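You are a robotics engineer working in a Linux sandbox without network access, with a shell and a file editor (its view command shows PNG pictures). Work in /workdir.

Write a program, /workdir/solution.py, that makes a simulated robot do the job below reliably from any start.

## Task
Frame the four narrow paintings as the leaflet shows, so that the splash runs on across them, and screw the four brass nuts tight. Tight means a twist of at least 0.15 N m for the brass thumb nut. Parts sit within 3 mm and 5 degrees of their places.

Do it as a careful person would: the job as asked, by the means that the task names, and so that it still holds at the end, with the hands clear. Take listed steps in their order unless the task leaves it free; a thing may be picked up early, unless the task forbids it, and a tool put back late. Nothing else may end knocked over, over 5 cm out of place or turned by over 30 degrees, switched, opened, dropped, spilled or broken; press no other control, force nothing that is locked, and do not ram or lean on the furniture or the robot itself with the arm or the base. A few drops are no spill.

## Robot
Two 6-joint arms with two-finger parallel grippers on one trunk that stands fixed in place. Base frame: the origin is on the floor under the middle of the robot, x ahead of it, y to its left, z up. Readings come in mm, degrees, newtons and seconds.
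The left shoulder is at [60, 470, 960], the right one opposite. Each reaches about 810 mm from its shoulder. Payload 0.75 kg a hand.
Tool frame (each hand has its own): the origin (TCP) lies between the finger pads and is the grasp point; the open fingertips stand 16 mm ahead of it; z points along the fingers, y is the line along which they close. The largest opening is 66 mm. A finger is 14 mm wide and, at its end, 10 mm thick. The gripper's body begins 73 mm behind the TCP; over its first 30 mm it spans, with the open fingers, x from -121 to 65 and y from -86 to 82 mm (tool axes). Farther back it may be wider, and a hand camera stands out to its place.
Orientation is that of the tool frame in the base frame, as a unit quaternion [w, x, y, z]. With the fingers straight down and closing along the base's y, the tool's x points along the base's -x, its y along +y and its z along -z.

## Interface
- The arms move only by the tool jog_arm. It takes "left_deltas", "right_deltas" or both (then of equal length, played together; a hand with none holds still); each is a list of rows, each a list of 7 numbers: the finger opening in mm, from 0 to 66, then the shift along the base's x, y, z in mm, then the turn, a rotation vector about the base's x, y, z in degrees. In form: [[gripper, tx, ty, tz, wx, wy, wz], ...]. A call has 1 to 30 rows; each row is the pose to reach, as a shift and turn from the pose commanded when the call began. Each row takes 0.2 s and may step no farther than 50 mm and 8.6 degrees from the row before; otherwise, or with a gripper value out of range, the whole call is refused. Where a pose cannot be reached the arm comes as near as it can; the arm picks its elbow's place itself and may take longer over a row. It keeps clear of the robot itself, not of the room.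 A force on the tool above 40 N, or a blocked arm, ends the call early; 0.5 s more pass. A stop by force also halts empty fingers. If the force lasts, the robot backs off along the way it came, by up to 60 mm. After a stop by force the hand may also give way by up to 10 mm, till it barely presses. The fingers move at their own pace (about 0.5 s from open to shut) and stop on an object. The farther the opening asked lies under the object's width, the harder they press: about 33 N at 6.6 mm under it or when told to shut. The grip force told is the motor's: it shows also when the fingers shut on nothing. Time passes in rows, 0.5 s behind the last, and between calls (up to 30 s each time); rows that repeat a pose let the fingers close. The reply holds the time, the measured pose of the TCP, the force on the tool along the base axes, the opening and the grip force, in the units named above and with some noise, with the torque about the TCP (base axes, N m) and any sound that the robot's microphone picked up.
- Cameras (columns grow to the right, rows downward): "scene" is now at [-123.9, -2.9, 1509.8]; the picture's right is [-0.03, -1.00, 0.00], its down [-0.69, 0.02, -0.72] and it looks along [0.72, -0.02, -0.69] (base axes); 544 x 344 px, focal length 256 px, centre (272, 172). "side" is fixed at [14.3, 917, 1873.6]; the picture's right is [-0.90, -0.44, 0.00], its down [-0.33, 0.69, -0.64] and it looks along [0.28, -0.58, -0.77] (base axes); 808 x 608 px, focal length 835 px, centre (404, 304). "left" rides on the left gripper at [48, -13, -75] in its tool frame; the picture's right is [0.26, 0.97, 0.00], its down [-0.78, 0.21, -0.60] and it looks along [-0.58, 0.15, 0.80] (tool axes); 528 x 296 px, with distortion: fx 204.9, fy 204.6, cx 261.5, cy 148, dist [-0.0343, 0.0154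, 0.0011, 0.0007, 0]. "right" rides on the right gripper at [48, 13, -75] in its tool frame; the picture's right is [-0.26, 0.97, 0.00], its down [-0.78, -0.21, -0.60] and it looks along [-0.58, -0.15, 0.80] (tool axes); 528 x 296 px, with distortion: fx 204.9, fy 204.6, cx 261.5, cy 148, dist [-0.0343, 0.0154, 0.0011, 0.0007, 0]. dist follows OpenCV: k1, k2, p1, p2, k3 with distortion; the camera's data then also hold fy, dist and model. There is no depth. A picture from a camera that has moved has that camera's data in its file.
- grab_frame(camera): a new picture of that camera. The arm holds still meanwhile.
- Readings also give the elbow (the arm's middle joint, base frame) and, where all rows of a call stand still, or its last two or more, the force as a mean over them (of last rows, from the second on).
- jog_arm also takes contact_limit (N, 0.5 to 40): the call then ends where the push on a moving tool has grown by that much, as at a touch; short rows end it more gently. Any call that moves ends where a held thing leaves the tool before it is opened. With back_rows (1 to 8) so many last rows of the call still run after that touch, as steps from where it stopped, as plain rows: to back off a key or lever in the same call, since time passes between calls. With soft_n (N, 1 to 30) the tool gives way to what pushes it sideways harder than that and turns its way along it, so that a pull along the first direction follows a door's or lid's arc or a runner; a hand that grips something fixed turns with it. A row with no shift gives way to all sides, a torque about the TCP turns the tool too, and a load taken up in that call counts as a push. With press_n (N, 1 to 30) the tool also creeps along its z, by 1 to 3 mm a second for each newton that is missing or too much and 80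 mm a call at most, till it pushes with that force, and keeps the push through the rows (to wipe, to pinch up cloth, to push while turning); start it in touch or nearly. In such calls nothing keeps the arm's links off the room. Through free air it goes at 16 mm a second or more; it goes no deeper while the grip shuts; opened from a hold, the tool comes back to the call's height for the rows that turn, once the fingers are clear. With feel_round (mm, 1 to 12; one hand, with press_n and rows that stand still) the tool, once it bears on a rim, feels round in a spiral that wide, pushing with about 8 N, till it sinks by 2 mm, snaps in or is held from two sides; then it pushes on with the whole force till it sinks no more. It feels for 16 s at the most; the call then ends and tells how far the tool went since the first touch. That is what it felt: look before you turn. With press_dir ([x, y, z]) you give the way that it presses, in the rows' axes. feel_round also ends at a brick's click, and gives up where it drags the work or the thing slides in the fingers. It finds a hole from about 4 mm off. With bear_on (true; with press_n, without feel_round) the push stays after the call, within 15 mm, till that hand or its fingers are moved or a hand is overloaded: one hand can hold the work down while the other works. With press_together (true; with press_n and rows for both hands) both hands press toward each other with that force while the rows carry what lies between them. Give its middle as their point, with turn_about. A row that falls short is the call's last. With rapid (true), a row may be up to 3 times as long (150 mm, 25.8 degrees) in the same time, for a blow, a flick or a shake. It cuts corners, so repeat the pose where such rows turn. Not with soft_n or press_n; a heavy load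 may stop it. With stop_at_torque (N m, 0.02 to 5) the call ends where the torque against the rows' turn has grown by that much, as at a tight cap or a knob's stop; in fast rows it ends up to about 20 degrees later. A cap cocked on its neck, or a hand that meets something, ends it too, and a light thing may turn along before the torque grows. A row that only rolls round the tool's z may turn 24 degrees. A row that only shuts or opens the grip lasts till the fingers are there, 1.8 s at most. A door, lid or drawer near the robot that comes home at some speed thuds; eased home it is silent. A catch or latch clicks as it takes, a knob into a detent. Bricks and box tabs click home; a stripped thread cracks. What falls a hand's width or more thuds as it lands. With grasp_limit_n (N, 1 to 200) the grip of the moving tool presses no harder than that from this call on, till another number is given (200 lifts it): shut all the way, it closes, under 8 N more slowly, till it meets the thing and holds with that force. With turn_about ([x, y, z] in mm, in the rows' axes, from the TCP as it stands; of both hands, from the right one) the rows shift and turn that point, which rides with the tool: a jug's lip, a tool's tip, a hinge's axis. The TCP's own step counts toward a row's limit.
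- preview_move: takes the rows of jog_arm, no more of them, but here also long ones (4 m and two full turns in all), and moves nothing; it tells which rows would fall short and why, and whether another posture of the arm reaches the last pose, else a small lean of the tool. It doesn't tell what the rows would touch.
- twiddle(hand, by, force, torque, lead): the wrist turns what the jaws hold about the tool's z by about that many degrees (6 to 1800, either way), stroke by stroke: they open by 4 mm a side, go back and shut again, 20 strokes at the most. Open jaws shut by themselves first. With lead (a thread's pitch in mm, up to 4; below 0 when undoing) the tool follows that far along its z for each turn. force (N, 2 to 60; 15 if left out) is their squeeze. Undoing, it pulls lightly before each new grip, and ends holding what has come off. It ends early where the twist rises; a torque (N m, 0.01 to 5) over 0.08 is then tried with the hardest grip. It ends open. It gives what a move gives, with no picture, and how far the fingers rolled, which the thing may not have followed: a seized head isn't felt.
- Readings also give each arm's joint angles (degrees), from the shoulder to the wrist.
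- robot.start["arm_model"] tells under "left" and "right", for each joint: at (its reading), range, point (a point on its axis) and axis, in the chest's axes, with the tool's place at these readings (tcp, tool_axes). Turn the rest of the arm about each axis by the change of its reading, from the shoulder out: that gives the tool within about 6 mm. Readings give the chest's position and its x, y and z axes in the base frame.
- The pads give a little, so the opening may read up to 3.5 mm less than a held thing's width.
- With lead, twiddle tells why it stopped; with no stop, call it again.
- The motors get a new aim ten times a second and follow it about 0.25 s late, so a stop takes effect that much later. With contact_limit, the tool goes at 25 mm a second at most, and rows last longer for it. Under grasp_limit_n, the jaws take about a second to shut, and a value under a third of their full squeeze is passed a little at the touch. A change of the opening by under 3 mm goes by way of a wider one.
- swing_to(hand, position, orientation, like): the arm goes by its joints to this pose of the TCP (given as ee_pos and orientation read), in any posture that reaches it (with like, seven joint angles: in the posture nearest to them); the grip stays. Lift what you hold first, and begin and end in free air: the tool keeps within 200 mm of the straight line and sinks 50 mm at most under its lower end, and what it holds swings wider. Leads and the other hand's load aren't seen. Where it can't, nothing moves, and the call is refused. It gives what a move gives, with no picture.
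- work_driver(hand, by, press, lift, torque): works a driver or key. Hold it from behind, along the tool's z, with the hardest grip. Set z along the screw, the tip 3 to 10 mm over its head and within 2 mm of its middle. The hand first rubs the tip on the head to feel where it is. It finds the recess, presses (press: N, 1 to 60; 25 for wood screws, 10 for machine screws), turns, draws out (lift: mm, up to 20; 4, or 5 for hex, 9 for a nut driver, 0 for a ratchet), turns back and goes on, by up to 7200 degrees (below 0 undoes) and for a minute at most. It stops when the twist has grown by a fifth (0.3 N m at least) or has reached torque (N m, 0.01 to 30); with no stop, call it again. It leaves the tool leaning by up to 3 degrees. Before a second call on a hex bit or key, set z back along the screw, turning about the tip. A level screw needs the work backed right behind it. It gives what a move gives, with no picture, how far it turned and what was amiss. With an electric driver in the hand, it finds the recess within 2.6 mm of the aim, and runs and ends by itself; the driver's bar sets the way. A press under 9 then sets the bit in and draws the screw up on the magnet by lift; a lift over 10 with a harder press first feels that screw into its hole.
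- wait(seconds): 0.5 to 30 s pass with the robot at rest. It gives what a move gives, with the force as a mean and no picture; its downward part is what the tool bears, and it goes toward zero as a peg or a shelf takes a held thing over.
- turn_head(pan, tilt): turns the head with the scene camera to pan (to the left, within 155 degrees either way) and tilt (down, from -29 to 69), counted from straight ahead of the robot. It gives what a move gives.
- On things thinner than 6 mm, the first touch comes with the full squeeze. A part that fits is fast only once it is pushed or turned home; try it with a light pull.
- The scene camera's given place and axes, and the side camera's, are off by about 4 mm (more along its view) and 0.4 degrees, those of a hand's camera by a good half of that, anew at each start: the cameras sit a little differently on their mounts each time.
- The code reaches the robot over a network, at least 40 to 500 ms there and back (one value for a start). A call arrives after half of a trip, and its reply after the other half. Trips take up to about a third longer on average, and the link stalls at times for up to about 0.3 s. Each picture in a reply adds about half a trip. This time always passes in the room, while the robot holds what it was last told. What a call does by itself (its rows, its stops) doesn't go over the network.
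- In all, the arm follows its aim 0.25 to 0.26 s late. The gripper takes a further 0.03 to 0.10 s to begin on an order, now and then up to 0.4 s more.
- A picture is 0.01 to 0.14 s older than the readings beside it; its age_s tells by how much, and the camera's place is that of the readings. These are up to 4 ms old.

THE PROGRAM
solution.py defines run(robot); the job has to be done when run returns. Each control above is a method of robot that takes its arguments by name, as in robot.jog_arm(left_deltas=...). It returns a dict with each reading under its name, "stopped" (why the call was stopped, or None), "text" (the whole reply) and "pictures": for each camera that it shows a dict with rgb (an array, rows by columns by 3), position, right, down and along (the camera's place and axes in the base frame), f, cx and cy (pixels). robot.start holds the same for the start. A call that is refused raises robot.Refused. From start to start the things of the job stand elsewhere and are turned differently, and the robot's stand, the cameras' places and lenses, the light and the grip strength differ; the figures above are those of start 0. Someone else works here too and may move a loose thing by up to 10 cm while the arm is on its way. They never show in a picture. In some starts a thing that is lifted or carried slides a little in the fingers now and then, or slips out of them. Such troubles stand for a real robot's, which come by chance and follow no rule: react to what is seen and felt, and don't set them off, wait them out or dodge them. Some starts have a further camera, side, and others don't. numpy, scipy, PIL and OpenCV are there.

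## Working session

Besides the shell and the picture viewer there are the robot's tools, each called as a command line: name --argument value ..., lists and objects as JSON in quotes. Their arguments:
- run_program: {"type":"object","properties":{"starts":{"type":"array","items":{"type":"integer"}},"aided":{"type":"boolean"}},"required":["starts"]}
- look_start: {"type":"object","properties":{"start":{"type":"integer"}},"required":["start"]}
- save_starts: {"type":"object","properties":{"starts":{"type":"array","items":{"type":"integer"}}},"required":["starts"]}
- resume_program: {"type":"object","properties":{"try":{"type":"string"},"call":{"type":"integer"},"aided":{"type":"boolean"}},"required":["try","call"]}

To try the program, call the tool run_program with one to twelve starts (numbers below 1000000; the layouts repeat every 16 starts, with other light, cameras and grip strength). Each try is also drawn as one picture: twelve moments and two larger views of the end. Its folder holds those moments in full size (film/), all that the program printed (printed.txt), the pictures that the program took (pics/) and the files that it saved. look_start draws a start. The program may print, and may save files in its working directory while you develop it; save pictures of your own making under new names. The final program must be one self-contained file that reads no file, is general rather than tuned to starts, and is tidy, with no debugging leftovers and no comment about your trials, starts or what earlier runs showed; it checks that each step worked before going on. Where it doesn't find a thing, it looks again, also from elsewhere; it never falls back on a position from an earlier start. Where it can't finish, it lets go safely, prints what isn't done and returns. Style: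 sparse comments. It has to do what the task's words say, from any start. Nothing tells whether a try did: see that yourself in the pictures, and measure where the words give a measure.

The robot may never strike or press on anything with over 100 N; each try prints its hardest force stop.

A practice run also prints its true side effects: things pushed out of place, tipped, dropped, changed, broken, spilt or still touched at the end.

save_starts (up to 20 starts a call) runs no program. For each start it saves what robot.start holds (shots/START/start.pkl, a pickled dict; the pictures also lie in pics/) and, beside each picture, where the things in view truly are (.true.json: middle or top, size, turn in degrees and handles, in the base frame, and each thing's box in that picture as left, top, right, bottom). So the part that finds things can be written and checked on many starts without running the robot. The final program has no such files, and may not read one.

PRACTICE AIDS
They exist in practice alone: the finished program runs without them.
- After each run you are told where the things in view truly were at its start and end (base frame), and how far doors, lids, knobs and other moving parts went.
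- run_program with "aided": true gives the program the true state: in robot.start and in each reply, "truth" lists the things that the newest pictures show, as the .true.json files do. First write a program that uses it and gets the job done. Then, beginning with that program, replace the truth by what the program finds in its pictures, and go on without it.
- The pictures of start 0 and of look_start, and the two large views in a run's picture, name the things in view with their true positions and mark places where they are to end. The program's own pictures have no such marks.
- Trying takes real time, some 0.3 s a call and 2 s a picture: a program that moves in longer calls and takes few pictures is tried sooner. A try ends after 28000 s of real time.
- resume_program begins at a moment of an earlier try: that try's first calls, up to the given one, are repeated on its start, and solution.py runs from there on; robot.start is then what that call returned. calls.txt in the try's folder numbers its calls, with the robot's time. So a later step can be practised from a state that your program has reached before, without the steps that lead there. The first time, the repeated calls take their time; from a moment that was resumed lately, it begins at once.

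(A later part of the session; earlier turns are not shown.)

```bash
cd /workdir; cat dev/src/00_geometry.py dev/src/10_shapes.py
```

```text
"""Frames four paintings: blocks, paintings, long rails, short rails, thumb nuts.

Lengths are in mm and angles in degrees. A pose is a 4 x 4 matrix. A part's frame has its origin
in the middle of its underside and x along its length.
"""
import collections
import copy
import functools
import itertools
from dataclasses import dataclass

import cv2
import numpy as np
from scipy.optimize import least_squares, linprog
from scipy.spatial import ConvexHull
from scipy.spatial.transform import Rotation


class Trouble(Exception):
    """A step that did not work."""


class FrameMoved(Trouble):
    """The board does not show where it was last seen."""


# ---------------------------------------------------------------- geometry

def pose(shift=(0, 0, 0), turn=(0, 0, 0)):
    T = np.eye(4)
    T[:3, :3] = cv2.Rodrigues(np.radians(np.asarray(turn, float)))[0]
    T[:3, 3] = shift
    return T


def flat(x, y, z, yaw=0):
    return pose((x, y, z), (0, 0, yaw))


def inv(T):
    out = np.eye(4)
    out[:3, :3] = T[:3, :3].T
    out[:3, 3] = -T[:3, 3] @ T[:3, :3]
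    return out


def apply(T, points):
    return np.asarray(points, float) @ T[:3, :3].T + T[:3, 3]


def moved(T, shift):
    return pose(shift) @ T


def raised(T, height):
    return moved(T, (0, 0, height))


def turned(T, turn):
    """T turned about its own origin, by a rotation vector in the outer axes."""
    out = pose(turn=turn) @ T
    out[:3, 3] = T[:3, 3]
    return out


def rotvec(R):
    return Rotation.from_matrix(R[:3, :3]).as_rotvec(degrees=True)


def gap(A, B):
    """Shift and turn from A to B, in A's axes."""
    D = inv(A) @ B
    return np.r_[D[:3, 3], rotvec(D)]


def yaw_of(T):
    return np.degrees(np.arctan2(T[1, 0], T[0, 0]))


def tilt_of(T):
    return np.degrees(np.arccos(min(abs(T[2, 2]), 1)))


def levelled(T):
    return flat(*T[:3, 3], yaw_of(T))


def unit(v):
    return v / (np.linalg.norm(v, axis=-1, keepdims=True) + 1e-12)


def ramp(value, zero, one):
    return np.clip((value - zero) / (one - zero), 0, 1)


def grid(*axes):
    return np.stack(np.meshgrid(*axes, indexing='ij'), -1).reshape(-1, len(axes)).astype(float)


def span(half, step):
    return np.linspace(-half, half, 2 * int(np.ceil(half / step)) + 1)


# ---------------------------------------------------------------- the parts

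def cuboid(length, width, low, high, x=0, chamfer=0):
    levels = [(0, low), (0, high - chamfer), (chamfer, high)] if chamfer else [(0, low), (0, high)]
    return np.array([(x + a * (length / 2 - c), b * (width / 2 - c), z)
                     for c, z in levels for a in (-1, 1) for b in (-1, 1)], float)


def lathe(profile, x=0, y=0, sides=16):
    angles = np.arange(sides) * 2 * np.pi / sides
    return np.array([(x + r * np.cos(a), y + r * np.sin(a), z) for r, z in profile for a in angles])


def edge_samples(corners, step=4):
    """Rows of point, tangent, the two faces' normals and the length that the point stands for."""
    hull = ConvexHull(corners)
    normals, rows = hull.equations[:, :3], []
    for i, triangle in enumerate(hull.simplices):
        for k, j in enumerate(hull.neighbors[i]):
            if j > i and normals[i] @ normals[j] < 0.9999:
                a, b = corners[np.delete(triangle, k)]
                length = np.linalg.norm(b - a)
                count = int(np.ceil(length / step))
                rows += [np.r_[a + (n + 0.5) / count * (b - a), (b - a) / length,
                               normals[i], normals[j], length / count] for n in range(count)]
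    return np.array(rows)


FACES = ('canvas', 'light', 'bore')  # sought at the edge of the top face, not at the outline


class Shape:
    """Convex pieces, each with the colour that its outline is sought in (or None)."""

    def __init__(self, *pieces, upright=np.eye(4)):
        self.upright = upright
        self.pieces, self.colours = zip(*pieces)
        self.corners = np.vstack(self.pieces)
        self.boxes = np.array([(corners.min(0), corners.max(0)) for corners, _ in pieces])
        self.length, self.width, self.height = self.boxes[:, 1].max(0) - self.boxes[:, 0].min(0)
        self.edges = []
        for k, (corners, colour) in enumerate(pieces):
            rows = edge_samples(corners)
            if colour in FACES:
                self.edges.append(rows[rows[:, 2] > corners[:, 2].max() - 0.1] * np.r_[np.ones(12), 1 + 2 * (colour == 'bore')])
            else:
                self.edges.append(rows[distance_to(np.delete(self.boxes, k, 0), rows[:, :3]) > 0.1])

    def outline(self, eye):
        """For each piece the edge samples that bound it as seen from the eye."""
        for k, (rows, colour) in enumerate(zip(self.edges, self.colours)):
            ray = eye - rows[:, :3]
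            facing = [(ray * rows[:, n:n + 3]).sum(1) > 0 for n in (6, 9)]
            if colour in FACES:
                yield k, rows
            elif colour:
                yield k, rows[facing[0] != facing[1]]

    def hides(self, points, eye, but=None):
        """Which of the points have a piece between them and the eye."""
        boxes = self.boxes if but is None else np.delete(self.boxes, but, 0)
        ray = unit(eye - points)[:, None, None] + 1e-9
        t = (boxes + [[-0.7], [0.7]] - points[:, None, None]) / ray
        enter, leave = t.min(2).max(2), t.max(2).min(2)
        return ((enter < leave) & (leave > 2.5)).any(1)


def distance_to(boxes, points):
    if not len(boxes):
        return np.full(len(points), np.inf)
    out = np.maximum(boxes[:, 0] - points[:, None], points[:, None] - boxes[:, 1])
    return (np.linalg.norm(np.maximum(out, 0), axis=2) + np.minimum(out.max(2), 0)).min(1)


@functools.cache
def rail(length, lap_low, bores=True):
    ends = (10 - length / 2, length / 2 - 10)
    return Shape((cuboid(length - 40, 20, 0, 24), 'rail'),
                 *[(cuboid(20, 20, lap_low, lap_low + 12, x), 'rail') for x in ends],
                 *[(lathe([(3.5, lap_low + 11), (3.5, lap_low + 12)], x, sides=20), 'bore') for x in ends if bores])


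def tipped(shape, turn):
    """The shape as it lies after a quarter turn."""
    corners = apply(pose(turn=turn), shape.corners)
    T = pose(-np.r_[(corners.min(0) + corners.max(0))[:2] / 2, corners[:, 2].min()], turn)
    pieces = [(apply(T, piece), colour) for piece, colour in zip(shape.pieces, shape.colours) if colour != 'bore']
    return Shape(*pieces, upright=T @ shape.upright)


PLATE = 6
ROWS = (97.5, 32.5, -32.5, -97.5)
STUDS = [(x, y) for x in (97, -97) for y in (144.5, -144.5)]
BOARD = Shape((cuboid(214, 309, 0, PLATE), 'dark'),
              *[(lathe([(4, PLATE), (4, 15.5), (2.5, 17)], x, y, 12), 'pale') for x in (-40, 40) for y in ROWS],
              *[(lathe([(3, PLATE), (3, 38), (2.2, 39)], x, y, 12), 'steel') for x, y in STUDS])
SHAPES = {
    'board': BOARD,
    'block': Shape((cuboid(129, 29, 0, 15, chamfer=1.5), 'pine')),
    'painting': Shape((cuboid(150, 50, 0, 16), 'canvas')),
    'long rail': rail(309, 0),
    'short rail': rail(214, 12),
    'nut': Shape((lathe([(10.5, 0), (10.5, 14), (8.5, 16)], sides=24), 'brass')),
}
for name in ('block', 'long rail', 'short rail', 'nut'):
    turn = (0, 90, 0) if name == 'nut' else (90, 0, 0)
    SHAPES['fallen ' + name] = tipped(SHAPES[name], turn)
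    SHAPES['upturned ' + name] = tipped(SHAPES['fallen ' + name], turn)
HOLES = {'block': (-40, 40), 'nut': (0,)}  # where the underside has blind holes
ROUND = ('nut', 'upturned nut')
PAINTING_SEAT, RAIL_TOP = 9, PLATE + 24
# Kind, seat on the board and panel, in the leaflet's order.
STEPS = ([('block', flat(0, y, PLATE), None) for y in ROWS]
         + [('painting', flat(0, ROWS[k], PAINTING_SEAT), k) for k in (3, 2, 1, 0)]
         + [('long rail', flat(x, 0, PLATE, 90), None) for x in (-97, 97)]
         + [('short rail', flat(0, y, PLATE), None) for y in (144.5, -144.5)]
         + [('nut', flat(x, y, RAIL_TOP), None) for x, y in STUDS])
MAT_TOP, TABLE_TOP = 746, 740


@dataclass(eq=False)
class Part:
    kind: str
    pose: np.ndarray
    state: str = 'loose'
    panel: int = None
    turns: float = 0

    @property
    def name(self):
        return self.kind.removeprefix('fallen ').removeprefix('upturned ')

    @property
    def shape(self):
        return SHAPES[self.kind]

    @property
    def on_board(self):
        """The shape with the edges that show against the backboard."""
        if 'rail' in self.kind:
            return rail(self.shape.length, self.shape.boxes[1, 0, 2], bores=False)
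        return light_outline(self.panel) if self.kind == 'painting' else self.shape


def plan_distance(kind, T, points):
    """How far the points are outside a part's ground plan."""
    half = np.array([SHAPES[kind].length, SHAPES[kind].width]) / 2
    return distance_to(np.array([[-half, half]]), apply(inv(T), points)[:, :2])


@functools.cache
def plan_points(kind):
    points = grid(span(SHAPES[kind].length / 2, 6), span(SHAPES[kind].width / 2, 6), [0])
    return points[np.linalg.norm(points, axis=1) < 12] if kind in ROUND else points


def apart(kind, T, other, U):
    """The room between two parts in plan; below zero where they overlap."""
    return plan_distance(other, U, apply(T, plan_points(kind))).min()
```

```bash
cd /workdir; dev/keep.sh 026; cat dev/src/20_vision.py dev/src/25_splash.py | cut -c1-220
```

```text
# ---------------------------------------------------------------- seeing

FINGER = [
    np.array([(8.6, 0, 15.7), (-1.4, 0, 15.7), (8.6, 1, 15.7), (-1.4, 1, 15.7), (21.5, 21, -45),
              (21.5, 25.7, -45), (-22.4, 6, -45), (-22.4, 25.7, -45)]),
    np.array([(x, y, z) for x, z in ((22.2, -40), (27, -45.7), (27, -53), (22.2, -59)) for y in (21, 26.5)]
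             + [(x, y, z) for x, z in ((-22.4, -45), (-27, -70)) for y in (6, 26)] + [(20, 25, -66)]),
]
FINGERTIP = Shape((np.array([(3.6 + s * x, y, z) for x, thick, z in ((5, 1, 15.7), (13.2, 15, -20))
                             for y in (0.2, thick) for s in (-1, 1)]), 'dark'),
                  (cuboid(30, 40, -30, -20, x=3.6), None))


class View:
    """A picture, the pose of its camera and what is hidden in it."""

    def __init__(self, picture, camera=None):
        self.rgb = picture['rgb'].astype(np.float32)
        self.focal = np.array([picture['f'], picture.get('fy', picture['f'])])
        self.centre = np.array([picture['cx'], picture['cy']])
        self.lens = picture.get('dist', np.zeros(5))
        if camera is None:
            camera = pose(picture['position'])
            axes = np.transpose([picture['right'], picture['down'], picture['along']])
            camera[:3, :3] = Rotation.from_matrix(axes).as_matrix()
        self.camera = camera
        self.free = np.zeros(self.rgb.shape[:2], np.float32)
        self.free[2:-2, 2:-2] = 1
        self.smooth = cv2.GaussianBlur(self.rgb, (0, 0), 0.6)
        log = np.log(self.smooth + 4)
        self.tone = np.dstack([log[..., 0] - log[..., 1], log[..., 1] - log[..., 2], log[..., 1]])
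        self.colours = {}

    @property
    def eye(self):
        return self.camera[:3, 3]

    def project(self, points):
        P = (points - self.eye) @ self.camera[:3, :3]
        depth = np.maximum(P[..., 2], 1e-3)
        x, y = np.clip(P[..., 0] / depth, -9, 9), np.clip(P[..., 1] / depth, -9, 9)
        k1, k2, p1, p2, k3 = self.lens
        r2 = np.minimum(x * x + y * y, 4)
        gain = 1 + r2 * (k1 + r2 * (k2 + r2 * k3))
        return np.stack([x * gain + 2 * p1 * x * y + p2 * (r2 + 2 * x * x),
                         y * gain + 2 * p2 * x * y + p1 * (r2 + 2 * y * y)], -1) * self.focal + self.centre

    @staticmethod
    def read(image, pixels):
        uv = pixels.reshape(-1, 2).astype(np.float32)
        padded = np.zeros((-(-(len(uv) + 1) // 512) * 512, 2), np.float32)
        padded[:len(uv)] = uv
        values = cv2.remap(image, padded.reshape(-1, 512, 2), None, cv2.INTER_LINEAR)
        return values.reshape(-1, *image.shape[2:])[:len(uv)].reshape(pixels.shape[:-1] + image.shape[2:])

    def sees(self, points):
        return self.read(self.free, self.project(points)) > 0.99

    def cover(self, solids, margin):
        mask = np.zeros(self.free.shape, np.uint8)
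        for corners in solids:
            cv2.fillConvexPoly(mask, cv2.convexHull(np.round(self.project(corners)).astype(np.int32)), 1)
        self.free[cv2.dilate(mask, cv2.getStructuringElement(cv2.MORPH_ELLIPSE, (2 * margin + 1,) * 2)) > 0] = 0

    def without(self, solids, margin):
        view = copy.copy(self)
        view.free = self.free.copy()
        view.cover(solids, margin)
        return view

    def cover_fingers(self, tool, opening, margin):
        self.cover([apply(tool, (piece + (0, opening / 2, 0)) * (1, side, 1))
                    for piece in FINGER for side in (-1, 1)], margin)

    def mat_tint(self, ground):
        """The commonest tint at the ground points that are not dark, and how many have it."""
        tones = self.read(self.tone, self.project(ground[self.sees(ground)]))
        if len(tones) < 50:
            return 0, None
        tints = tones[tones[:, 2] > np.percentile(tones[:, 2], 85) - 0.7, :2]
        alike = np.linalg.norm(tints[::len(tints) // 200 + 1, None] - tints, axis=2) < 0.035
        most = alike[alike.sum(1).argmax()]
        return most.sum(), np.median(tints[most], 0)

    def sort_colours(self, tint, ground):
        """Rates each pixel for each material, against the mat's tint and brightness."""
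        tones = self.read(self.tone, self.project(ground[self.sees(ground)])) - (*tint, 0)
        levels = np.r_[tones[np.linalg.norm(tones[:, :2], axis=1) < 0.05, 2],
                       tones[np.linalg.norm(tones[:, :2] + 0.155, axis=1) < 0.05, 2] - 0.2]
        level = np.median(levels[levels > 4.4]) if (levels > 4.4).sum() > 30 else 5
        red, yellow, light = np.moveaxis(self.tone - (*tint, level), 2, 0).astype(np.float32)
        golden = yellow - red
        grey = ramp(red + yellow, -0.1, -0.2) * ramp(golden, 0.09, 0.05)
        dark = ramp(light, -0.35, -0.85) * ramp(red + yellow, 0.15, -0.05)
        gold = ramp(golden, 0.17, 0.3) * ramp(red, -0.2, -0.12)
        rail = ramp(red, 0.045, 0.095) * ramp(golden, 0.24, 0.15)
        self.colours = {
            'dark': dark,
            'pale': 1 - dark,
            'steel': grey * (1 - dark),
            'light': ramp(light, -0.3, 0.15),
            'brass': np.maximum(gold, cv2.morphologyEx(gold, cv2.MORPH_CLOSE, np.ones((27, 27))) * ramp(light, 0.25, 0.4)),
            'shaded brass': gold * ramp(light, -0.1, -0.3),
            'pine': ramp(golden, 0.04, 0.085) * ramp(golden, 0.3, 0.22) * ramp(red, 0.11, 0.085) * (1 - dark),
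            'rail': rail,
            'bore': 1 - rail * ramp(light, -1.1, -0.6),
            'canvas': np.minimum(grey * (0.35 + 0.65 * ramp(light, 0.28, 0.48)) + ramp(golden, 0.06, 0.2)
                                 * ramp(red - 0.3 * golden, 0.02, -0.02) + ramp(light, -0.2, -0.6) * grey, 1),
        }

    def find_edges(self, pixels, normals, colour, radius):
        """Along each normal: where the colour ends, and how sure that is."""
        steps = np.arange(-radius - 2, radius + 2.1, 0.5)
        line = pixels[:, None] + steps[:, None] * normals[:, None]
        rgb, share = self.read(self.smooth, line), self.read(self.colours[colour], line)
        slope = np.linalg.norm(rgb[:, 5:-3] - rgb[:, 3:-5], axis=2)
        slope *= self.read(self.free, line[:, 4:-4])
        fall = np.clip(share[:, :-8] - share[:, 8:], 0, 1)
        peak = (slope[:, 1:-1] >= slope[:, :-2]) & (slope[:, 1:-1] > slope[:, 2:])
        merit = peak * (np.minimum(slope, 30) ** 0.5 * (0.1 + fall) / (1 + (steps[4:-4] / radius) ** 2))[:, 1:-1]
        row, best = np.arange(len(line)), merit.argmax(1) + 1
        a, b, c = (slope[row, best + k] for k in (-1, 0, 1))
        offset = steps[best + 4] + 0.25 * np.clip((c - a) / (2 * b - a - c + 1e-6), -1, 1)
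        return offset, peak[row, best - 1] * ramp(b, 2, 10) * ramp(fall[row, best], -0.15, 0.35)


@dataclass
class Fit:
    pose: np.ndarray
    information: np.ndarray
    match: float  # the share of the outline that the picture has
    ends: float  # the same for the edges that fix it lengthwise or crosswise, whichever is less
    seen: float  # the outline's length in pixels
    kind: str = None

    @property
    def merit(self):
        return (2 * self.match + self.ends) / 3


def fit(view, members, guess, sigma, radii=(4, 2, 2), others=()):
    """Fits a rigid group of (shape, pose in the group) to the edges in the picture.

    sigma is the doubt about the guess in its own axes; others are (shape, pose) that may hide it.
    """
    T, prior = guess, np.diag(1 / np.square(sigma))
    nudges = [pose(d[:3], d[3:]) for d in 0.01 * np.eye(6)]
    for radius in radii:
        points, normals, goals, weights, lengths = trace(view, members, T, radius, others)
        if len(points) < 4:
            return Fit(guess, np.zeros((6, 6)), 0, 0, 0)
        across = lambda X: (view.project(apply(X, points)) * normals).sum(1)
        for scale in (radius, radius / 2, radius / 3, radius / 3):
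            now = across(T)
            slopes = np.transpose([across(T @ nudge) - now for nudge in nudges]) / 0.01
            weighted = slopes.T * weights * lengths / 5 / (1 + ((goals - now) / scale) ** 2) ** 2
            information = weighted @ slopes / 0.7 ** 2
            step = np.linalg.solve(information + prior, weighted @ (goals - now) / 0.7 ** 2 - prior @ gap(guess, T))
            T = T @ pose(step[:3], step[3:])
    hit = ramp(weights, 0.05, 0.3) * ramp(abs(goals - across(T)), 1.5, 0.7)
    telling = lengths[:, None] * slopes[:, :2] ** 2
    ends = ((hit @ telling + 1) / (telling.sum(0) + 1)).min()
    return Fit(T, information, np.average(hit, weights=lengths), ends, lengths.sum())


def best_fit(fits, match=0.88, ends=0.75):
    """The best of the fits; a very good one ends the search."""
    tried = []
    for found in fits:
        tried.append(found)
        if found.match > match and found.ends > ends:
            break
    return max(tried, key=lambda found: found.merit)


def trace(view, members, T, radius, others):
    """The group's visible outline points, and where the picture has an edge near each."""
    placed = [(shape, T @ place) for shape, place in members]
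    eyes = [apply(inv(X), view.eye) for _, X in placed + list(others)]
    rows = [np.zeros((0, 8))]
    for n, (shape, X) in enumerate(placed):
        pieces = list(shape.outline(eyes[n]))
        edges = np.vstack([e[~shape.hides(e[:, :3], eyes[n], but=k)] for k, e in pieces])
        colours = np.concatenate([np.repeat(shape.colours[k], (~shape.hides(e[:, :3], eyes[n], but=k)).sum())
                                  for k, e in pieces])
        points = apply(X, edges[:, :3])
        keep = view.sees(points)
        for m, (other, Y) in enumerate(placed + list(others)):
            if m != n:
                keep[keep] = ~other.hides(apply(inv(Y), points[keep]), eyes[m])
        for colour in set(colours[keep]):
            e, P = edges[keep & (colours == colour)], points[keep & (colours == colour)]
            pixels = view.project(P)
            along = (view.project(P + 0.1 * e[:, 3:6] @ X[:3, :3].T) - pixels) / 0.1
            outward = e[:, 6:9] + e[:, 9:12]
            if colour in FACES:
                outward[:, 2] = 0
            normals = unit(along[:, ::-1] * (1, -1))
            normals *= np.sign(((view.project(P + 0.1 * outward @ X[:3, :3].T) - pixels) * normals).sum(1))[:, None]
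            offsets, weights = view.find_edges(pixels, normals, colour, radius)
            lengths = np.minimum(np.linalg.norm(along, axis=1) * e[:, 12], 6)
            rows.append(np.c_[apply(inv(T), P), normals, (pixels * normals).sum(1) + offsets, weights, lengths])
    rows = np.vstack(rows)
    return rows[:, :3], rows[:, 3:5], rows[:, 5], rows[:, 6], rows[:, 7]


def find_stud(view, seat):
    """The nut's seat, moved to where the picture shows the stud; None if it does not show."""
    places = grid(span(8, 0.5), span(8, 0.5), [4.5])
    for _ in range(2):
        points = apply(seat, places[np.linalg.norm(places[:, :2], axis=1) < 8])
        steel = view.read(view.colours['steel'], view.project(points)) * view.sees(points)
        if not 15 < steel.sum() / 4 < 90:
            return None
        seat = moved(seat, np.average(points, 0, steel) - points.mean(0))
    return seat


@functools.cache
def rim(kind, inset):
    """Points round a part's ground plan, with their outward normals and the part's span in z."""
    shape = SHAPES[kind]
    if kind == 'nut':
        normals = lathe([(1, 0)], sides=12)[:, :2]
        points = normals * shape.width / 2
    else:
        half = np.array([shape.length, shape.width]) / 2
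        sides = [(x, s * half[1], 0, s) for x in np.linspace(6 - half[0], half[0] - 6, 11) for s in (-1, 1)]
        across = np.linspace(6 - half[1], half[1] - 6, 9 if kind == 'board' else 3)
        table = np.array(sides + [(s * half[0], y, s, 0) for y in across for s in (-1, 1)])
        points, normals = table[:, :2], table[:, 2:]
    boxes = shape.boxes[:1] if kind == 'board' else shape.boxes
    under = [boxes[np.argmin([distance_to(b[None, :, :2], p[None])[0] for b in boxes])] for p in points]
    return points - inset * normals, normals, np.array(under)[:, :, 2]


def rate(view, kind, places, margin):
    """How well each place (x, y, z, yaw) has the kind's colour inside and not around it, up to 1."""
    places = np.asarray(places, np.float32)
    colour = view.colours[SHAPES[kind].colours[0]]
    cos, sin = np.cos(np.radians(places[:, 3:])), np.sin(np.radians(places[:, 3:]))
    spin = lambda v: np.stack([cos * v[:, 0] - sin * v[:, 1], sin * v[:, 0] + cos * v[:, 1]], -1)
    inner, normals, heights = rim(kind, min(margin, SHAPES[kind].width / 3))
    inner, outer = (places[:, None, :2] + spin(p) for p in (inner, rim(kind, -margin)[0]))
    near = (spin(normals) * (view.eye[:2] - outer)).sum(-1) > 0
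    inside = view.project(np.dstack([inner, places[:, 2:3] + heights[:, 1]]))
    outside = view.project(np.dstack([outer, places[:, 2:3] + np.where(near, heights[:, 0], heights[:, 1])]))
    weights = np.where(abs(normals[:, 0]) > 0.99, 2.5, 1) if kind != 'nut' else np.ones(len(normals))
    seen_in, seen_out = view.read(view.free, inside) * weights, view.read(view.free, outside) * weights
    filled = (view.read(colour, inside) * seen_in).sum(1) / (seen_in.sum(1) + 1)
    spilt = (view.read(colour, outside) * seen_out).sum(1) / (seen_out.sum(1) + 1)
    return (filled - spilt) * ramp(np.minimum(seen_in.sum(1), seen_out.sum(1)) / weights.sum(), 0.1, 0.35)


def climb(rating, place, steps):
    """Improves a place step by step; steps are (mm, degrees)."""
    for shift, turn in steps:
        trials = place + grid(span(2 * shift, shift), span(2 * shift, shift), [0], span(turn, turn or 1))
        score = rating(trials)
        place = trials[score >= score.max() - 0.01].mean(0)
    return place, score.max()


def hollowness(view, face):
    """How much the middle of a nut's end differs from the ring round it; only the underside has a hole."""
    rings = [apply(face, lathe([(radius, 0)], sides=12)) for radius in (1, 2.5, 6.5)]
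    rgb = np.log(view.read(view.smooth, view.project(np.array(rings))) + 10)
    return np.linalg.norm(rgb[:2] - np.median(rgb[2], 0), axis=2).mean()


# The leaflet's picture from above, one block for each painting: white, black (#), gold (O), mixed.
SPLASH = """
    .... .... ..o. ooOO
    .... .... ..Oo OoOx
    .... .... .ooO x:OO
    .... ...o xxoO ooOO
    .... ...: xxxO o.oo
    .::. oo.: #xx: o...
    :##x ##:: .xx. o...
    .### ##xx ooO. ....
    :o## ##:x x... ....
    #:## ##:: :... ....
    x:## ##:. .... ....
    :xo: ##:. .... ....
"""
PAINTS = {'.': (1, 1, 1), ':': (0.62, 0.62, 0.63), '#': (0.25, 0.25, 0.27),
          'o': (0.95, 0.87, 0.66), 'O': (0.9, 0.74, 0.33), 'x': (0.6, 0.52, 0.3)}
PANELS = np.array([[PAINTS[c] for c in row] for row in SPLASH.split()]).reshape(12, 4, 4, 3).swapaxes(0, 1)


def panel_misfit(view, T):
    """How unlike each panel the painting at T looks: as it lies, and turned round."""
    points = apply(T, grid(np.linspace(72, -72, 36), np.linspace(22, -22, 12), [16]))
    rgb, seen = view.read(view.smooth, view.project(points)), view.sees(points)
    white = np.median(rgb[rgb[:, 2] >= np.percentile(rgb[:, 2], 75)], 0)
    cells = (rgb / (white + 1)).reshape(12, 3, 4, 3, 3).mean((1, 3))
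    seen = seen.reshape(12, 3, 4, 3).all((1, 3))
    return np.transpose([(np.square(PANELS[:, ::way, ::way] - cells).sum(3) * seen).sum((1, 2)) for way in (1, -1)])


def splash_rating(view, panel, distance):
    """A function that tells how well the picture at each place (x, y, z, yaw) follows the panel, up to 1."""
    blurred = cv2.GaussianBlur(view.rgb, (0, 0), 3.5 * view.focal[0] / distance)
    x, y = grid(np.linspace(68.75, -68.75, 12), np.linspace(18.75, -18.75, 4)).T

    def rating(places):
        cos, sin = np.cos(np.radians(places[:, 3:])), np.sin(np.radians(places[:, 3:]))
        pixels = view.project(places[:, None, :3] + np.dstack([cos * x - sin * y, sin * x + cos * y, 0 * cos * x + 16]))
        seen = view.read(view.free, pixels)[..., None] + 1e-6
        a, b = (seen * (v - (seen * v).sum(1, keepdims=True) / seen.sum(1, keepdims=True))
                for v in (view.read(blurred, pixels) / 255, PANELS[panel].reshape(-1, 3)))
        return (a * b).sum((1, 2)) / np.sqrt(((a * a).sum((1, 2)) + 0.3) * np.square(PANELS[panel] - PANELS[panel].mean((0, 1))).sum())

    return rating


@functools.cache
def light_outline(panel):
    """A painting's shape with only those edges that stand out against the dark backboard."""
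    shape = Shape((cuboid(150, 50, 0, 16), 'light'))
    x, y = shape.edges[0][:, :2].T
    rows = [np.clip((75 + reach - x) // 12.5, 0, 11).astype(int) for reach in (-5, 5)]
    column = np.clip((25 - y) // 12.5, 0, 3).astype(int)
    shape.edges[0] = shape.edges[0][np.all([PANELS[panel][row, column, 0] > 0.8 for row in rows], 0)]
    return shape
```

```bash
cd /workdir; cat dev/src/30_arm.py dev/src/40_calibrate.py dev/src/45_bench.py
```

```text
# ---------------------------------------------------------------- the arms

DOWN = pose(turn=(0, 180, 0))
UPPER_ARM, FOREARM, HAND = np.array([59.55, 0, 300]), 300, 199.7
REACH = 598
JOINT_RANGE = np.array([(-170, -100, 15, -100, 15, -170), (170, 69.5, 172, 100, 122, 170)])
MOUNT = {'left': pose((47.67, -12.68, -75), (-31.18, -23.98, 72.42)),
         'right': pose((47.67, 12.68, -75), (-25.71, -33.37, 100.78))}
# Doubt about the joint zeros, the arm's stand (shift, turn) and the camera's mount (shift, turn).
DOUBT = np.array([0.7, 0.7, 0.7, 3.5, 3.5, 3.5, 10, 10, 6, 0.4, 0.4, 0.7, 3, 2, 3, 0.25, 0.25, 0.25])


def orientation(quaternion):
    w, x, y, z = quaternion
    return Rotation.from_quat([x, y, z, w]).as_rotvec(degrees=True)


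class Arm:
    """One arm. `error` maps its readings to true poses; `aim` is the commanded joint angles."""

    def __init__(self, robot, side):
        self.robot, self.side = robot, side
        self.sign = 1 if side == 'left' else -1
        self.shoulder = np.array([60, 470 * self.sign, 960.0])
        self.rest = flat(250, 570 * self.sign, 960) @ DOWN
        self.error = np.zeros(len(DOUBT))
        self.grip = 66
        self.take(robot.start)
        self.aim = None

    def chain(self, q):
        s = self.sign
        return (pose(self.shoulder, (0, 0, -s * q[0])) @ pose(turn=(0, q[1], 0))
                @ pose(UPPER_ARM, (0, q[2] - 90, 0)) @ pose((FOREARM, 0, 0), (-s * q[3], 0, 0))
                @ pose(turn=(0, q[4], 0)) @ pose(turn=(-s * q[5], 0, 0)) @ pose((HAND, 0, 0), (0, 90, 0)))

    def unchain(self, T):
        x, y, z, tcp = np.moveaxis(T[..., :3, :], (-1, -2), (0, 1))
        wrist = ((tcp - HAND * z).T - self.shoulder).T
        a, b = np.linalg.norm(UPPER_ARM), FOREARM
        d = np.minimum(np.linalg.norm(wrist, axis=0), a + b - 0.5)
        bend = np.arctan2(UPPER_ARM[0], UPPER_ARM[2])
        pan = np.arctan2(wrist[1], wrist[0])
        rise = np.arctan2(wrist[2], np.hypot(*wrist[:2])) + np.arccos((a * a + d * d - b * b) / (2 * a * d))
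        elbow = np.pi - np.arccos((a * a + b * b - d * d) / (2 * a * b)) + bend
        dip = elbow - rise - bend
        ahead = np.array([np.cos(pan) * np.cos(dip), np.sin(pan) * np.cos(dip), -np.sin(dip)])
        beside = np.array([-np.sin(pan), np.cos(pan), 0 * pan])
        roll = np.arctan2((beside * z).sum(0), -(np.cross(ahead, beside, axis=0) * z).sum(0))
        pitch = np.arccos(np.clip((ahead * z).sum(0), -1, 1))
        spin = np.arctan2((ahead * y).sum(0), -(ahead * x).sum(0))
        s = self.sign
        return np.degrees(np.stack([-s * pan, np.pi / 2 - rise - bend, elbow, -s * roll, pitch, -s * spin], -1))

    def stand(self, error):
        return pose(self.shoulder + error[6:9], error[9:12]) @ pose(-self.shoulder)

    def tool_at(self, q, error):
        return self.stand(error) @ self.chain(q + error[:6])

    def camera_at(self, q, error):
        return self.tool_at(q, error) @ turned(moved(MOUNT[self.side], error[12:15]), error[15:])

    @property
    def tool(self):
        return self.tool_at(self.q, self.error)

    def joints(self, T):
        return self.unchain(inv(self.stand(self.error)) @ T) - self.error[:6]

    def stretch(self, T):
        """How far the wrist is from the shoulder; it counts more where the upper arm gets no lower."""
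        wrist = T[..., :3, 3] - HAND * T[..., :3, 2] - self.shoulder - self.error[6:9]
        radius, height = np.hypot(wrist[..., 0], wrist[..., 1]), wrist[..., 2]
        return np.maximum(np.hypot(radius, height), np.hypot(np.maximum(radius - 300, 0), height - 58) + 298)

    def reaches(self, T):
        q = self.joints(T)
        return (self.stretch(T) <= REACH) & ((q > JOINT_RANGE[0]) & (q < JOINT_RANGE[1])).all(-1)

    def within_reach(self, T):
        """T, drawn level toward the shoulder as far as need be."""
        back = np.r_[unit((self.shoulder - T[:3, 3] + HAND * T[:3, 2])[:2]), 0]
        for _ in range(200):
            if self.stretch(T) <= REACH:
                break
            T = moved(T, 2 * back)
        return T

    def take(self, reply):
        """Takes in a reply; the rounded joint angles and tool pose together give finer angles."""
        coarse = np.delete(reply[self.side + '_joint angles'], 2)
        read = pose(reply[self.side + '_ee_pos'], orientation(reply[self.side + '_orientation']))
        scale = np.array([0.1, 0.1, 0.1, 0.05, 0.05, 0.05])
        miss = lambda q: np.r_[gap(read, self.chain(q)) / scale, (q - coarse) / 0.04]
        slopes = np.transpose([miss(coarse + d) - miss(coarse) for d in 0.01 * np.eye(6)]) / 0.01
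        self.q = coarse - np.linalg.lstsq(slopes, miss(coarse), rcond=None)[0]
        self.opening = reply[self.side + '_opening']
        self.reply = reply

    def play(self, q):
        """Where gravity leaves each joint from its aim, and how far friction holds it either way."""
        radius = np.hypot(*(apply(self.chain(q), (0, 0, -HAND)) - self.shoulder)[:2]) - 280
        low = np.array([-0.18, radius / 700, -0.2, -0.25, -0.25, -0.28])
        high = np.array([0.18, 1.7 + radius / 225, 0.88, 0.25, 0.25, 0.28])
        return (low + high) / 2, (high - low) / 2

    def jog(self, rows, aim, **options):
        """Plays the rows, which end at the aim; tells whether they ran to their end."""
        self.take(self.robot.jog_arm(**{self.side + '_deltas': np.array(rows, float).tolist()}, **options))
        stopped = self.reply['stopped'] or 'out of reach' in self.reply['text'] and 'fell short'
        self.aim = self.q - self.play(self.q)[0] if stopped else aim
        if stopped and 'torque grew' not in stopped:
            raise Trouble(f'the {self.side} arm {stopped}')
        return not stopped

    def send(self, aims):
        while aims:
            start, rows = self.chain(self.aim), []
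            for q in aims[:30]:
                T = self.chain(q)
                if rows and abs(q - self.aim).max() > 110:
                    break
                rows.append((self.grip, *(T - start)[:3, 3], *rotvec(T @ inv(start))))
            self.jog(rows, aims[len(rows) - 1], rapid=True)
            aims = aims[len(rows):]

    def roll(self, angle, step, openings=None, **options):
        """Turns the last joint alone; openings are those for the way and for its end."""
        turn, axis = self.sign * (self.aim[5] - angle), self.chain(self.aim)[:3, 2]
        turns = np.linspace(0, turn, int(np.ceil(abs(turn) / step)) + 1)
        way, self.grip = openings or (self.grip, self.grip)
        rows = [(way, 0, 0, 0, *a * axis) for a in (*turns, turn)] + [(self.grip, 0, 0, 0, *turn * axis)]
        return self.jog(rows, np.r_[self.aim[:5], angle], **options)

    def path(self, start, goal, step):
        """Joint angles along the straight line between two postures, turning about the vertical."""
        A, B = self.tool_at(start, self.error), self.tool_at(goal, self.error)
        yaw = self.sign * (goal - start) @ (-1, 0, 0, 0, 0, 1)
        yaw += rotvec(pose(turn=(0, 0, -yaw)) @ B @ inv(A))[2]
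        shift, lean = (B - A)[:3, 3], rotvec(pose(turn=(0, 0, -yaw)) @ B @ inv(A))
        least = max(np.linalg.norm(shift) / step, (abs(goal - start) / (6, 6, 9, 10, 10, 14)).max(), 2)
        for count in itertools.count(int(np.ceil(least))):
            route = [start]
            for t in np.arange(1, count) / count:
                t *= 1.5 - 0.5 * t * t
                q = self.joints(self.within_reach(moved(turned(turned(A, t * lean), (0, 0, t * yaw)), t * shift)))
                q[5] += 360 * np.round((route[-1][5] - q[5]) / 360)
                route.append(np.clip(q, *JOINT_RANGE))
            route.append(goal)
            turns = [np.linalg.norm(gap(self.chain(a), self.chain(b))[3:]) for a, b in zip(route, route[1:])]
            if max(turns) < 22 or count > 60:
                return route[1:]

    def follow(self, route, pressing=False):
        """Goes through the postures, aiming off against gravity and friction."""
        aims, last, way = [], self.q, np.zeros(6)
        for q in route + route[-1:]:
            going = abs(q - last) > 0.06
            way, last = np.where(going, np.sign(q - last), way), np.where(going, q, last)
            way[1] = 1 if pressing else way[1]
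            sag, friction = self.play(q)
            aims.append(q - sag + way * friction)
        self.send(aims + [route[-1] - sag])

    def move(self, *poses, step=40):
        postures = [self.q] + [np.clip(self.joints(T), *JOINT_RANGE) for T in poses]
        self.follow([q for a, b in zip(postures, postures[1:]) for q in self.path(a, b, step)])

    def settle(self, T, points, tolerance):
        """Nudges the joints till the points (in the tool's frame) are where T has them, in plan."""
        for _ in range(5):
            miss = (apply(self.tool, points) - apply(T, points))[:, :2]
            if np.linalg.norm(miss, axis=1).max() < tolerance:
                return
            self.follow([self.joints(moved(T, (0, 0, np.clip(self.tool[2, 3] - T[2, 3], -1, 3))))])

    def feel(self, start, end, radius, sweep):
        """Sinks slowly from start to end while the light wrist joints alone circle and yaw."""
        way, route = gap(start, end), []
        for t in np.arange(1, 29) / 28:
            wrist = start @ pose(t * way[:3], t * way[3:]) @ pose((0, 0, -HAND))
            size, phase = (0.5 + t) * (t < 1), 8 * np.pi * t
            lean = np.r_[np.degrees(radius / HAND) * np.array([np.cos(phase), np.sin(phase)]), sweep * np.sin(0.75 * phase)]
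            route.append(self.joints(turned(wrist, size * lean) @ pose((0, 0, HAND))))
        self.follow(route, pressing=True)

    def swing(self, T):
        """Goes by the joints, in free air; after it the commanded pose is known exactly."""
        q = self.joints(T)
        aim = q - self.play(q)[0]
        goal = self.chain(aim)
        x, y, z, w = Rotation.from_matrix(goal[:3, :3]).as_quat()
        self.take(self.robot.swing_to(hand=self.side, position=goal[:3, 3].tolist(),
                                      orientation=[float(v) for v in (w, x, y, z)],
                                      like=np.insert(aim, 2, 0).tolist()))
        self.aim = aim

    def set_grip(self, opening):
        self.grip = opening
        self.send([self.aim] * 2)

    def look(self, margin=4):
        view = View(self.robot.grab_frame(camera=self.side)['pictures'][self.side],
                    self.camera_at(self.q, self.error))
        if margin is not None:
            view.cover_fingers(self.tool, self.opening, margin)
        return view


# ---------------------------------------------------------------- calibration

# Yaw of the hand, its lean (about x, about y) and the camera's distance, for the left arm.
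SIGHTINGS = [(-50, (0, 0), 330), (0, (0, 0), 230), (60, (-10, 0), 300), (115, (-15, -10), 240),
             (105, (5, -20), 200), (-60, (-25, 5), 170), (-130, (0, -15), 250), (-175, (-15, -10), 200)]


def leaning(arm, T, lean):
    """T turned so that the wrist comes toward the shoulder."""
    back = unit((arm.shoulder - T[:3, 3])[:2])
    return turned(T, lean * np.array([-back[1], back[0], 0]))


def sighting(arm, target, yaw, lean, distance):
    """A pose from which the free upper part of the hand's picture shows the target."""
    sight = MOUNT[arm.side] @ np.r_[distance * unit(np.array([0, -0.3, 1])), 1]
    T = turned(flat(*target, yaw) @ DOWN, (*lean, 0))
    for extra in range(0, 21, 5):
        trial = leaning(arm, T, extra) @ pose(-sight[:3])
        if arm.stretch(trial) < REACH - 15:
            break
    return arm.within_reach(raised(trial, max(0, target[2] + 110 - trial[2, 3])))


def whitening(found, noise):
    covariance = np.linalg.inv(found.information + 1e-4 * np.eye(6)) + np.diag(np.square(noise))
    return np.linalg.cholesky(np.linalg.inv(covariance)).T


class Calibration:
    """Fits an arm's error to what its camera saw of the board and of its own fingers."""

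    def __init__(self, arm, board):
        self.arm, self.board, self.terms = arm, board, []

    def add_fingers(self, view):
        arm, half = self.arm, self.arm.opening / 2
        tips = [(FINGERTIP, pose((0, half, 0))), (FINGERTIP, flat(7.2, -half, 0, 180))]
        found = fit(view, tips, arm.tool, [3, 2, 3, 0.3, 0.3, 0.3], (16, 10, 5, 2, 2))
        if found.match > 0.5:
            seen, q, W = inv(view.camera) @ found.pose, arm.q, whitening(found, [0.25] * 3 + [0.5] * 3)
            self.add(lambda e: W @ gap(seen, inv(arm.camera_at(q, e)) @ arm.tool_at(q, e)))
        return found.match > 0.5

    def add_board(self, view, first):
        arm = self.arm
        guess = self.rough_board(view) if first else self.board
        found = fit(view, [(BOARD, np.eye(4))], guess, [15, 15, 15, 3, 3, 3], (14, 8, 4, 2, 2))
        good = found.match > 0.65 and found.seen > 250
        if good:
            seen, q, W = inv(view.camera) @ found.pose, arm.q, whitening(found, [0.3] * 3 + [0.08] * 3)
            self.add(lambda e: W @ gap(seen, inv(arm.camera_at(q, e)) @ self.board))
        return good

    def rough_board(self, view):
        """Tries the wrist's zeros in steps; gives the board as the present calibration would see it."""
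        arm, assumed = self.arm, view.camera
        places = np.r_[self.board[:3, 3], yaw_of(self.board)] + grid(span(16, 8), span(16, 8), [0], [0])
        top = (-np.inf, None)
        for zeros in grid(*[span(7.5, 2.5)] * 3):
            view.camera = arm.camera_at(arm.q, arm.error + np.r_[0, 0, 0, zeros, np.zeros(12)])
            score = rate(view, 'board', places, 6) + rate(view, 'board', places, 15)
            if score.max() > top[0]:
                top = (score.max(), inv(view.camera) @ flat(*places[score.argmax()]))
        view.camera = assumed
        return assumed @ top[1]

    def add(self, term):
        self.terms.append(term)
        misses = lambda e: np.concatenate([e / DOUBT] + [term(e) for term in self.terms])
        result = least_squares(misses, self.arm.error, loss='soft_l1', f_scale=2, x_scale=DOUBT, max_nfev=15)
        self.arm.error = result.x
        self.spread = np.sqrt(np.mean(result.fun[len(DOUBT):] ** 2))


# ---------------------------------------------------------------- the workbench

class Bench:
    """The robot's stand, and the mat and leaflet, which lie round the place where the board is at first."""

    def __init__(self, board):
        self.origin = flat(*board[:2, 3], 0)
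        self.mat = board[:2, 3] + np.array([(-140, -450), (230, 450)])
        self.area = board[:2, 3] + np.array([(-140, -660), (400, 660)])
        self.leaflet = apply(self.origin, [(x, y, z) for x, z in ((249, 741), (396, 1005), (440, 741)) for y in (-212, 212)])
        self.leaflet_faces = ConvexHull(self.leaflet).equations

    def inside_mat(self, points):
        """How far the points are inside the mat's edge."""
        return -distance_to(self.mat[None], np.asarray(points)[:, :2])

    def height(self, points, solids=()):
        """The height of the bench at the points, or of the solids there that can bear something."""
        heights = np.where(self.inside_mat(points) > 0, MAT_TOP, TABLE_TOP) * 1.0
        for shape, T in solids:
            for box in shape.boxes if shape.length > 30 else ():
                top = T[2, 3] + (box[1, 2] - (points[:, :2] - T[:2, 3]) @ T[:2, 2]) / T[2, 2]
                over = distance_to(box[None, :, :2], apply(inv(T), np.c_[points[:, :2], top])[:, :2]) < 0
                heights[over] = np.maximum(heights, top)[over]
        return heights

    def ground(self, corners, step=8, solids=()):
        points = grid(np.arange(*corners[:, 0], step), np.arange(*corners[:, 1], step))
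        return np.c_[points, self.height(points, solids)]

    def from_leaflet(self, points):
        return (points @ self.leaflet_faces[:, :3].T + self.leaflet_faces[:, 3]).max(1)

    def clearance(self, points):
        """How far the points are from the leaflet and from the robot's stand."""
        return np.minimum(self.from_leaflet(points), np.maximum(points[:, 0] - 200, points[:, 2] - 825))

    def candidates(self, view, kind, panel, area, solids=()):
        """Places in the area that look like a part of the kind, the best first: (score, pose)."""
        shape, far = SHAPES[kind], view.eye[2] > 1300
        centres = self.ground(area, 3 if kind == 'nut' else 6 if panel is None else 9, solids)
        tops = centres + (0, 0, shape.height)
        pixels = view.project(tops)
        likely = (abs(pixels - view.centre) < view.centre).all(1) & (self.from_leaflet(centres) > -25)
        if panel is None:
            coloured, seen = view.read(view.colours[shape.colours[0]], pixels) > 0.4, view.sees(tops)
            likely &= coloured & seen if far or kind == 'nut' else coloured | ~seen
            rough, fine = (functools.partial(rate, view, kind, margin=margin) for margin in (8, 5 if far else 3))
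        else:
            rough = fine = splash_rating(view, panel, np.linalg.norm(view.eye - tops.mean(0)))
        centres, turn = centres[likely], 0 if kind == 'nut' else 300 / shape.length
        if not len(centres):
            return []
        yaws = np.arange(0, 180, 3 * turn or 180) if panel is None else np.arange(0, 360, 12)
        scores = np.array([rough(np.c_[centres, np.full(len(centres), yaw)]) for yaw in yaws])
        places, scores, found = np.c_[centres, yaws[scores.argmax(0)]], scores.max(0), []
        while len(found) < 9 and scores.max() > 0.2:
            best = places[scores.argmax()]
            scores[np.linalg.norm(places[:, :2] - best[:2], axis=1) < max(shape.width * 0.7, 18)] = 0
            place, score = climb(fine, best, [(3, 2 * turn), (2, turn), (1.2, turn / 2)][panel is None:])
            found.append((score, flat(*place)))
        return sorted((offer for offer in found if offer[0] > (0.33 if panel is None else 0.6)), key=lambda offer: -offer[0])

    def detect(self, view, board):
        """All the parts; those that do not show apart from the others are lost."""
        parts = [Part(kind, board, 'lost', panel) for kind, _, panel in STEPS]
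        taken, view = [('board', board)], view.without([self.leaflet], 0)
        for group in (['painting'], ['long rail', 'short rail', 'block'], ['nut']):
            if 'nut' in group:
                view.cover([apply(T, SHAPES[kind].corners) for kind, T in taken if kind == 'painting'], 0)
            sorts = {(part.kind, part.panel) for part in parts if part.kind in group}
            offers = [(score, T, sort) for sort in sorts for score, T in self.candidates(view, *sort, self.area)]
            for _, T, sort in sorted(offers, key=lambda offer: -offer[0]):
                part = next((part for part in parts if (part.kind, part.panel, part.state) == (*sort, 'lost')), None)
                if part and all(apart(part.kind, T, *rival) > -6 for rival in taken):
                    part.pose, part.state = T, 'loose'
                    taken.append((part.kind, T))
        return parts

    def rest(self, kind, T, solids):
        """The pose in which a part comes to lie when it is lowered at T."""
        plan = plan_points(kind) * (0.98, 0.85, 1)
        heights = self.height(apply(T, plan), solids)
        a, b, z = linprog((0, 0, 1), -(plan + (0, 0, 1)), -heights, bounds=[(-0.6, 0.6), (-0.6, 0.6), (0, None)]).x
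        return raised(T, z - T[2, 3]) @ pose(turn=np.degrees(np.arctan([b, -a, 0])))

    def lies(self, view, name, T, solids):
        """The ways in which a part that is seen at T may lie there: (kind, pose)."""
        ray = view.eye - apply(T, (0, 0, SHAPES[name].height))
        at = lambda z: moved(T, (z - T[2, 3]) * ray / ray[2])
        heights = self.height(apply(T, plan_points(name)), solids)
        if name == 'nut':
            levels = np.unique(np.percentile(heights, (10, 50, 90), method='nearest').round())
            poses = [at(z) for z in levels if z == levels[-1] or self.height(apply(at(z), lathe([(8, 0)])), solids).max() < z + 7]
            forms = [('fallen ', yaw) for yaw in range(0, 180, 30)]
        else:
            resting, level = self.rest(name, at(self.rest(name, T, solids)[2, 3]), solids), at(np.median(heights))
            half = gap(resting, level) / 2
            poses = [resting, level, resting @ pose(half[:3], half[3:])] if abs(half).max() > 0.2 else [level]
            forms = [('fallen ', 0), ('fallen ', 180), ('upturned ', 0)][:{'painting': 0, 'block': 1}.get(name)]
        return [(form + name, U @ flat(0, 0, 0, yaw)) for form, yaw in [('', 0)] + forms for U in poses]

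    def refine(self, view, kind, T, others, loosely):
        """Fits a loose part's pose; at the mat's edge or on other parts it may lie aslant."""
        inside = self.inside_mat(apply(T, plan_points(kind)))
        level = tilt_of(T) < 0.4 and (inside.min() > 4 or inside.max() < -4)
        lean = 0.3 if level and not loosely else 1
        tilts = np.minimum(lean ** 3 * 350 / np.array([SHAPES[kind].width, SHAPES[kind].length]), 8) + 0.2
        turns = (0.01, tilts[1], 20) if kind == 'fallen nut' else (*tilts, 0.01 if kind in ROUND else 3)
        found = fit(view, [(SHAPES[kind], np.eye(4))], T, [4, 4, 3.5 * lean, *turns], (6, 4, 2, 2), others)
        found.kind = kind
        return found

    def best_lie(self, view, guesses, others):
        """The best fit from any of the guesses (kind, pose)."""
        shifts = [(0, 0), (-6, 0), (6, 0), (0, -4), (0, 4)] + [(x, 0) for x in (-14, 14, -22, 22) if 'nut' not in guesses[0][0]]
        for loosely in (False, True):
            found = best_fit(best_fit((self.refine(view, kind, T @ pose((x, y, 0)), others, loosely) for kind, T in guesses), 1)
                             for x, y in shifts)
            if found.match > 0.72:
                break
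        return found
```

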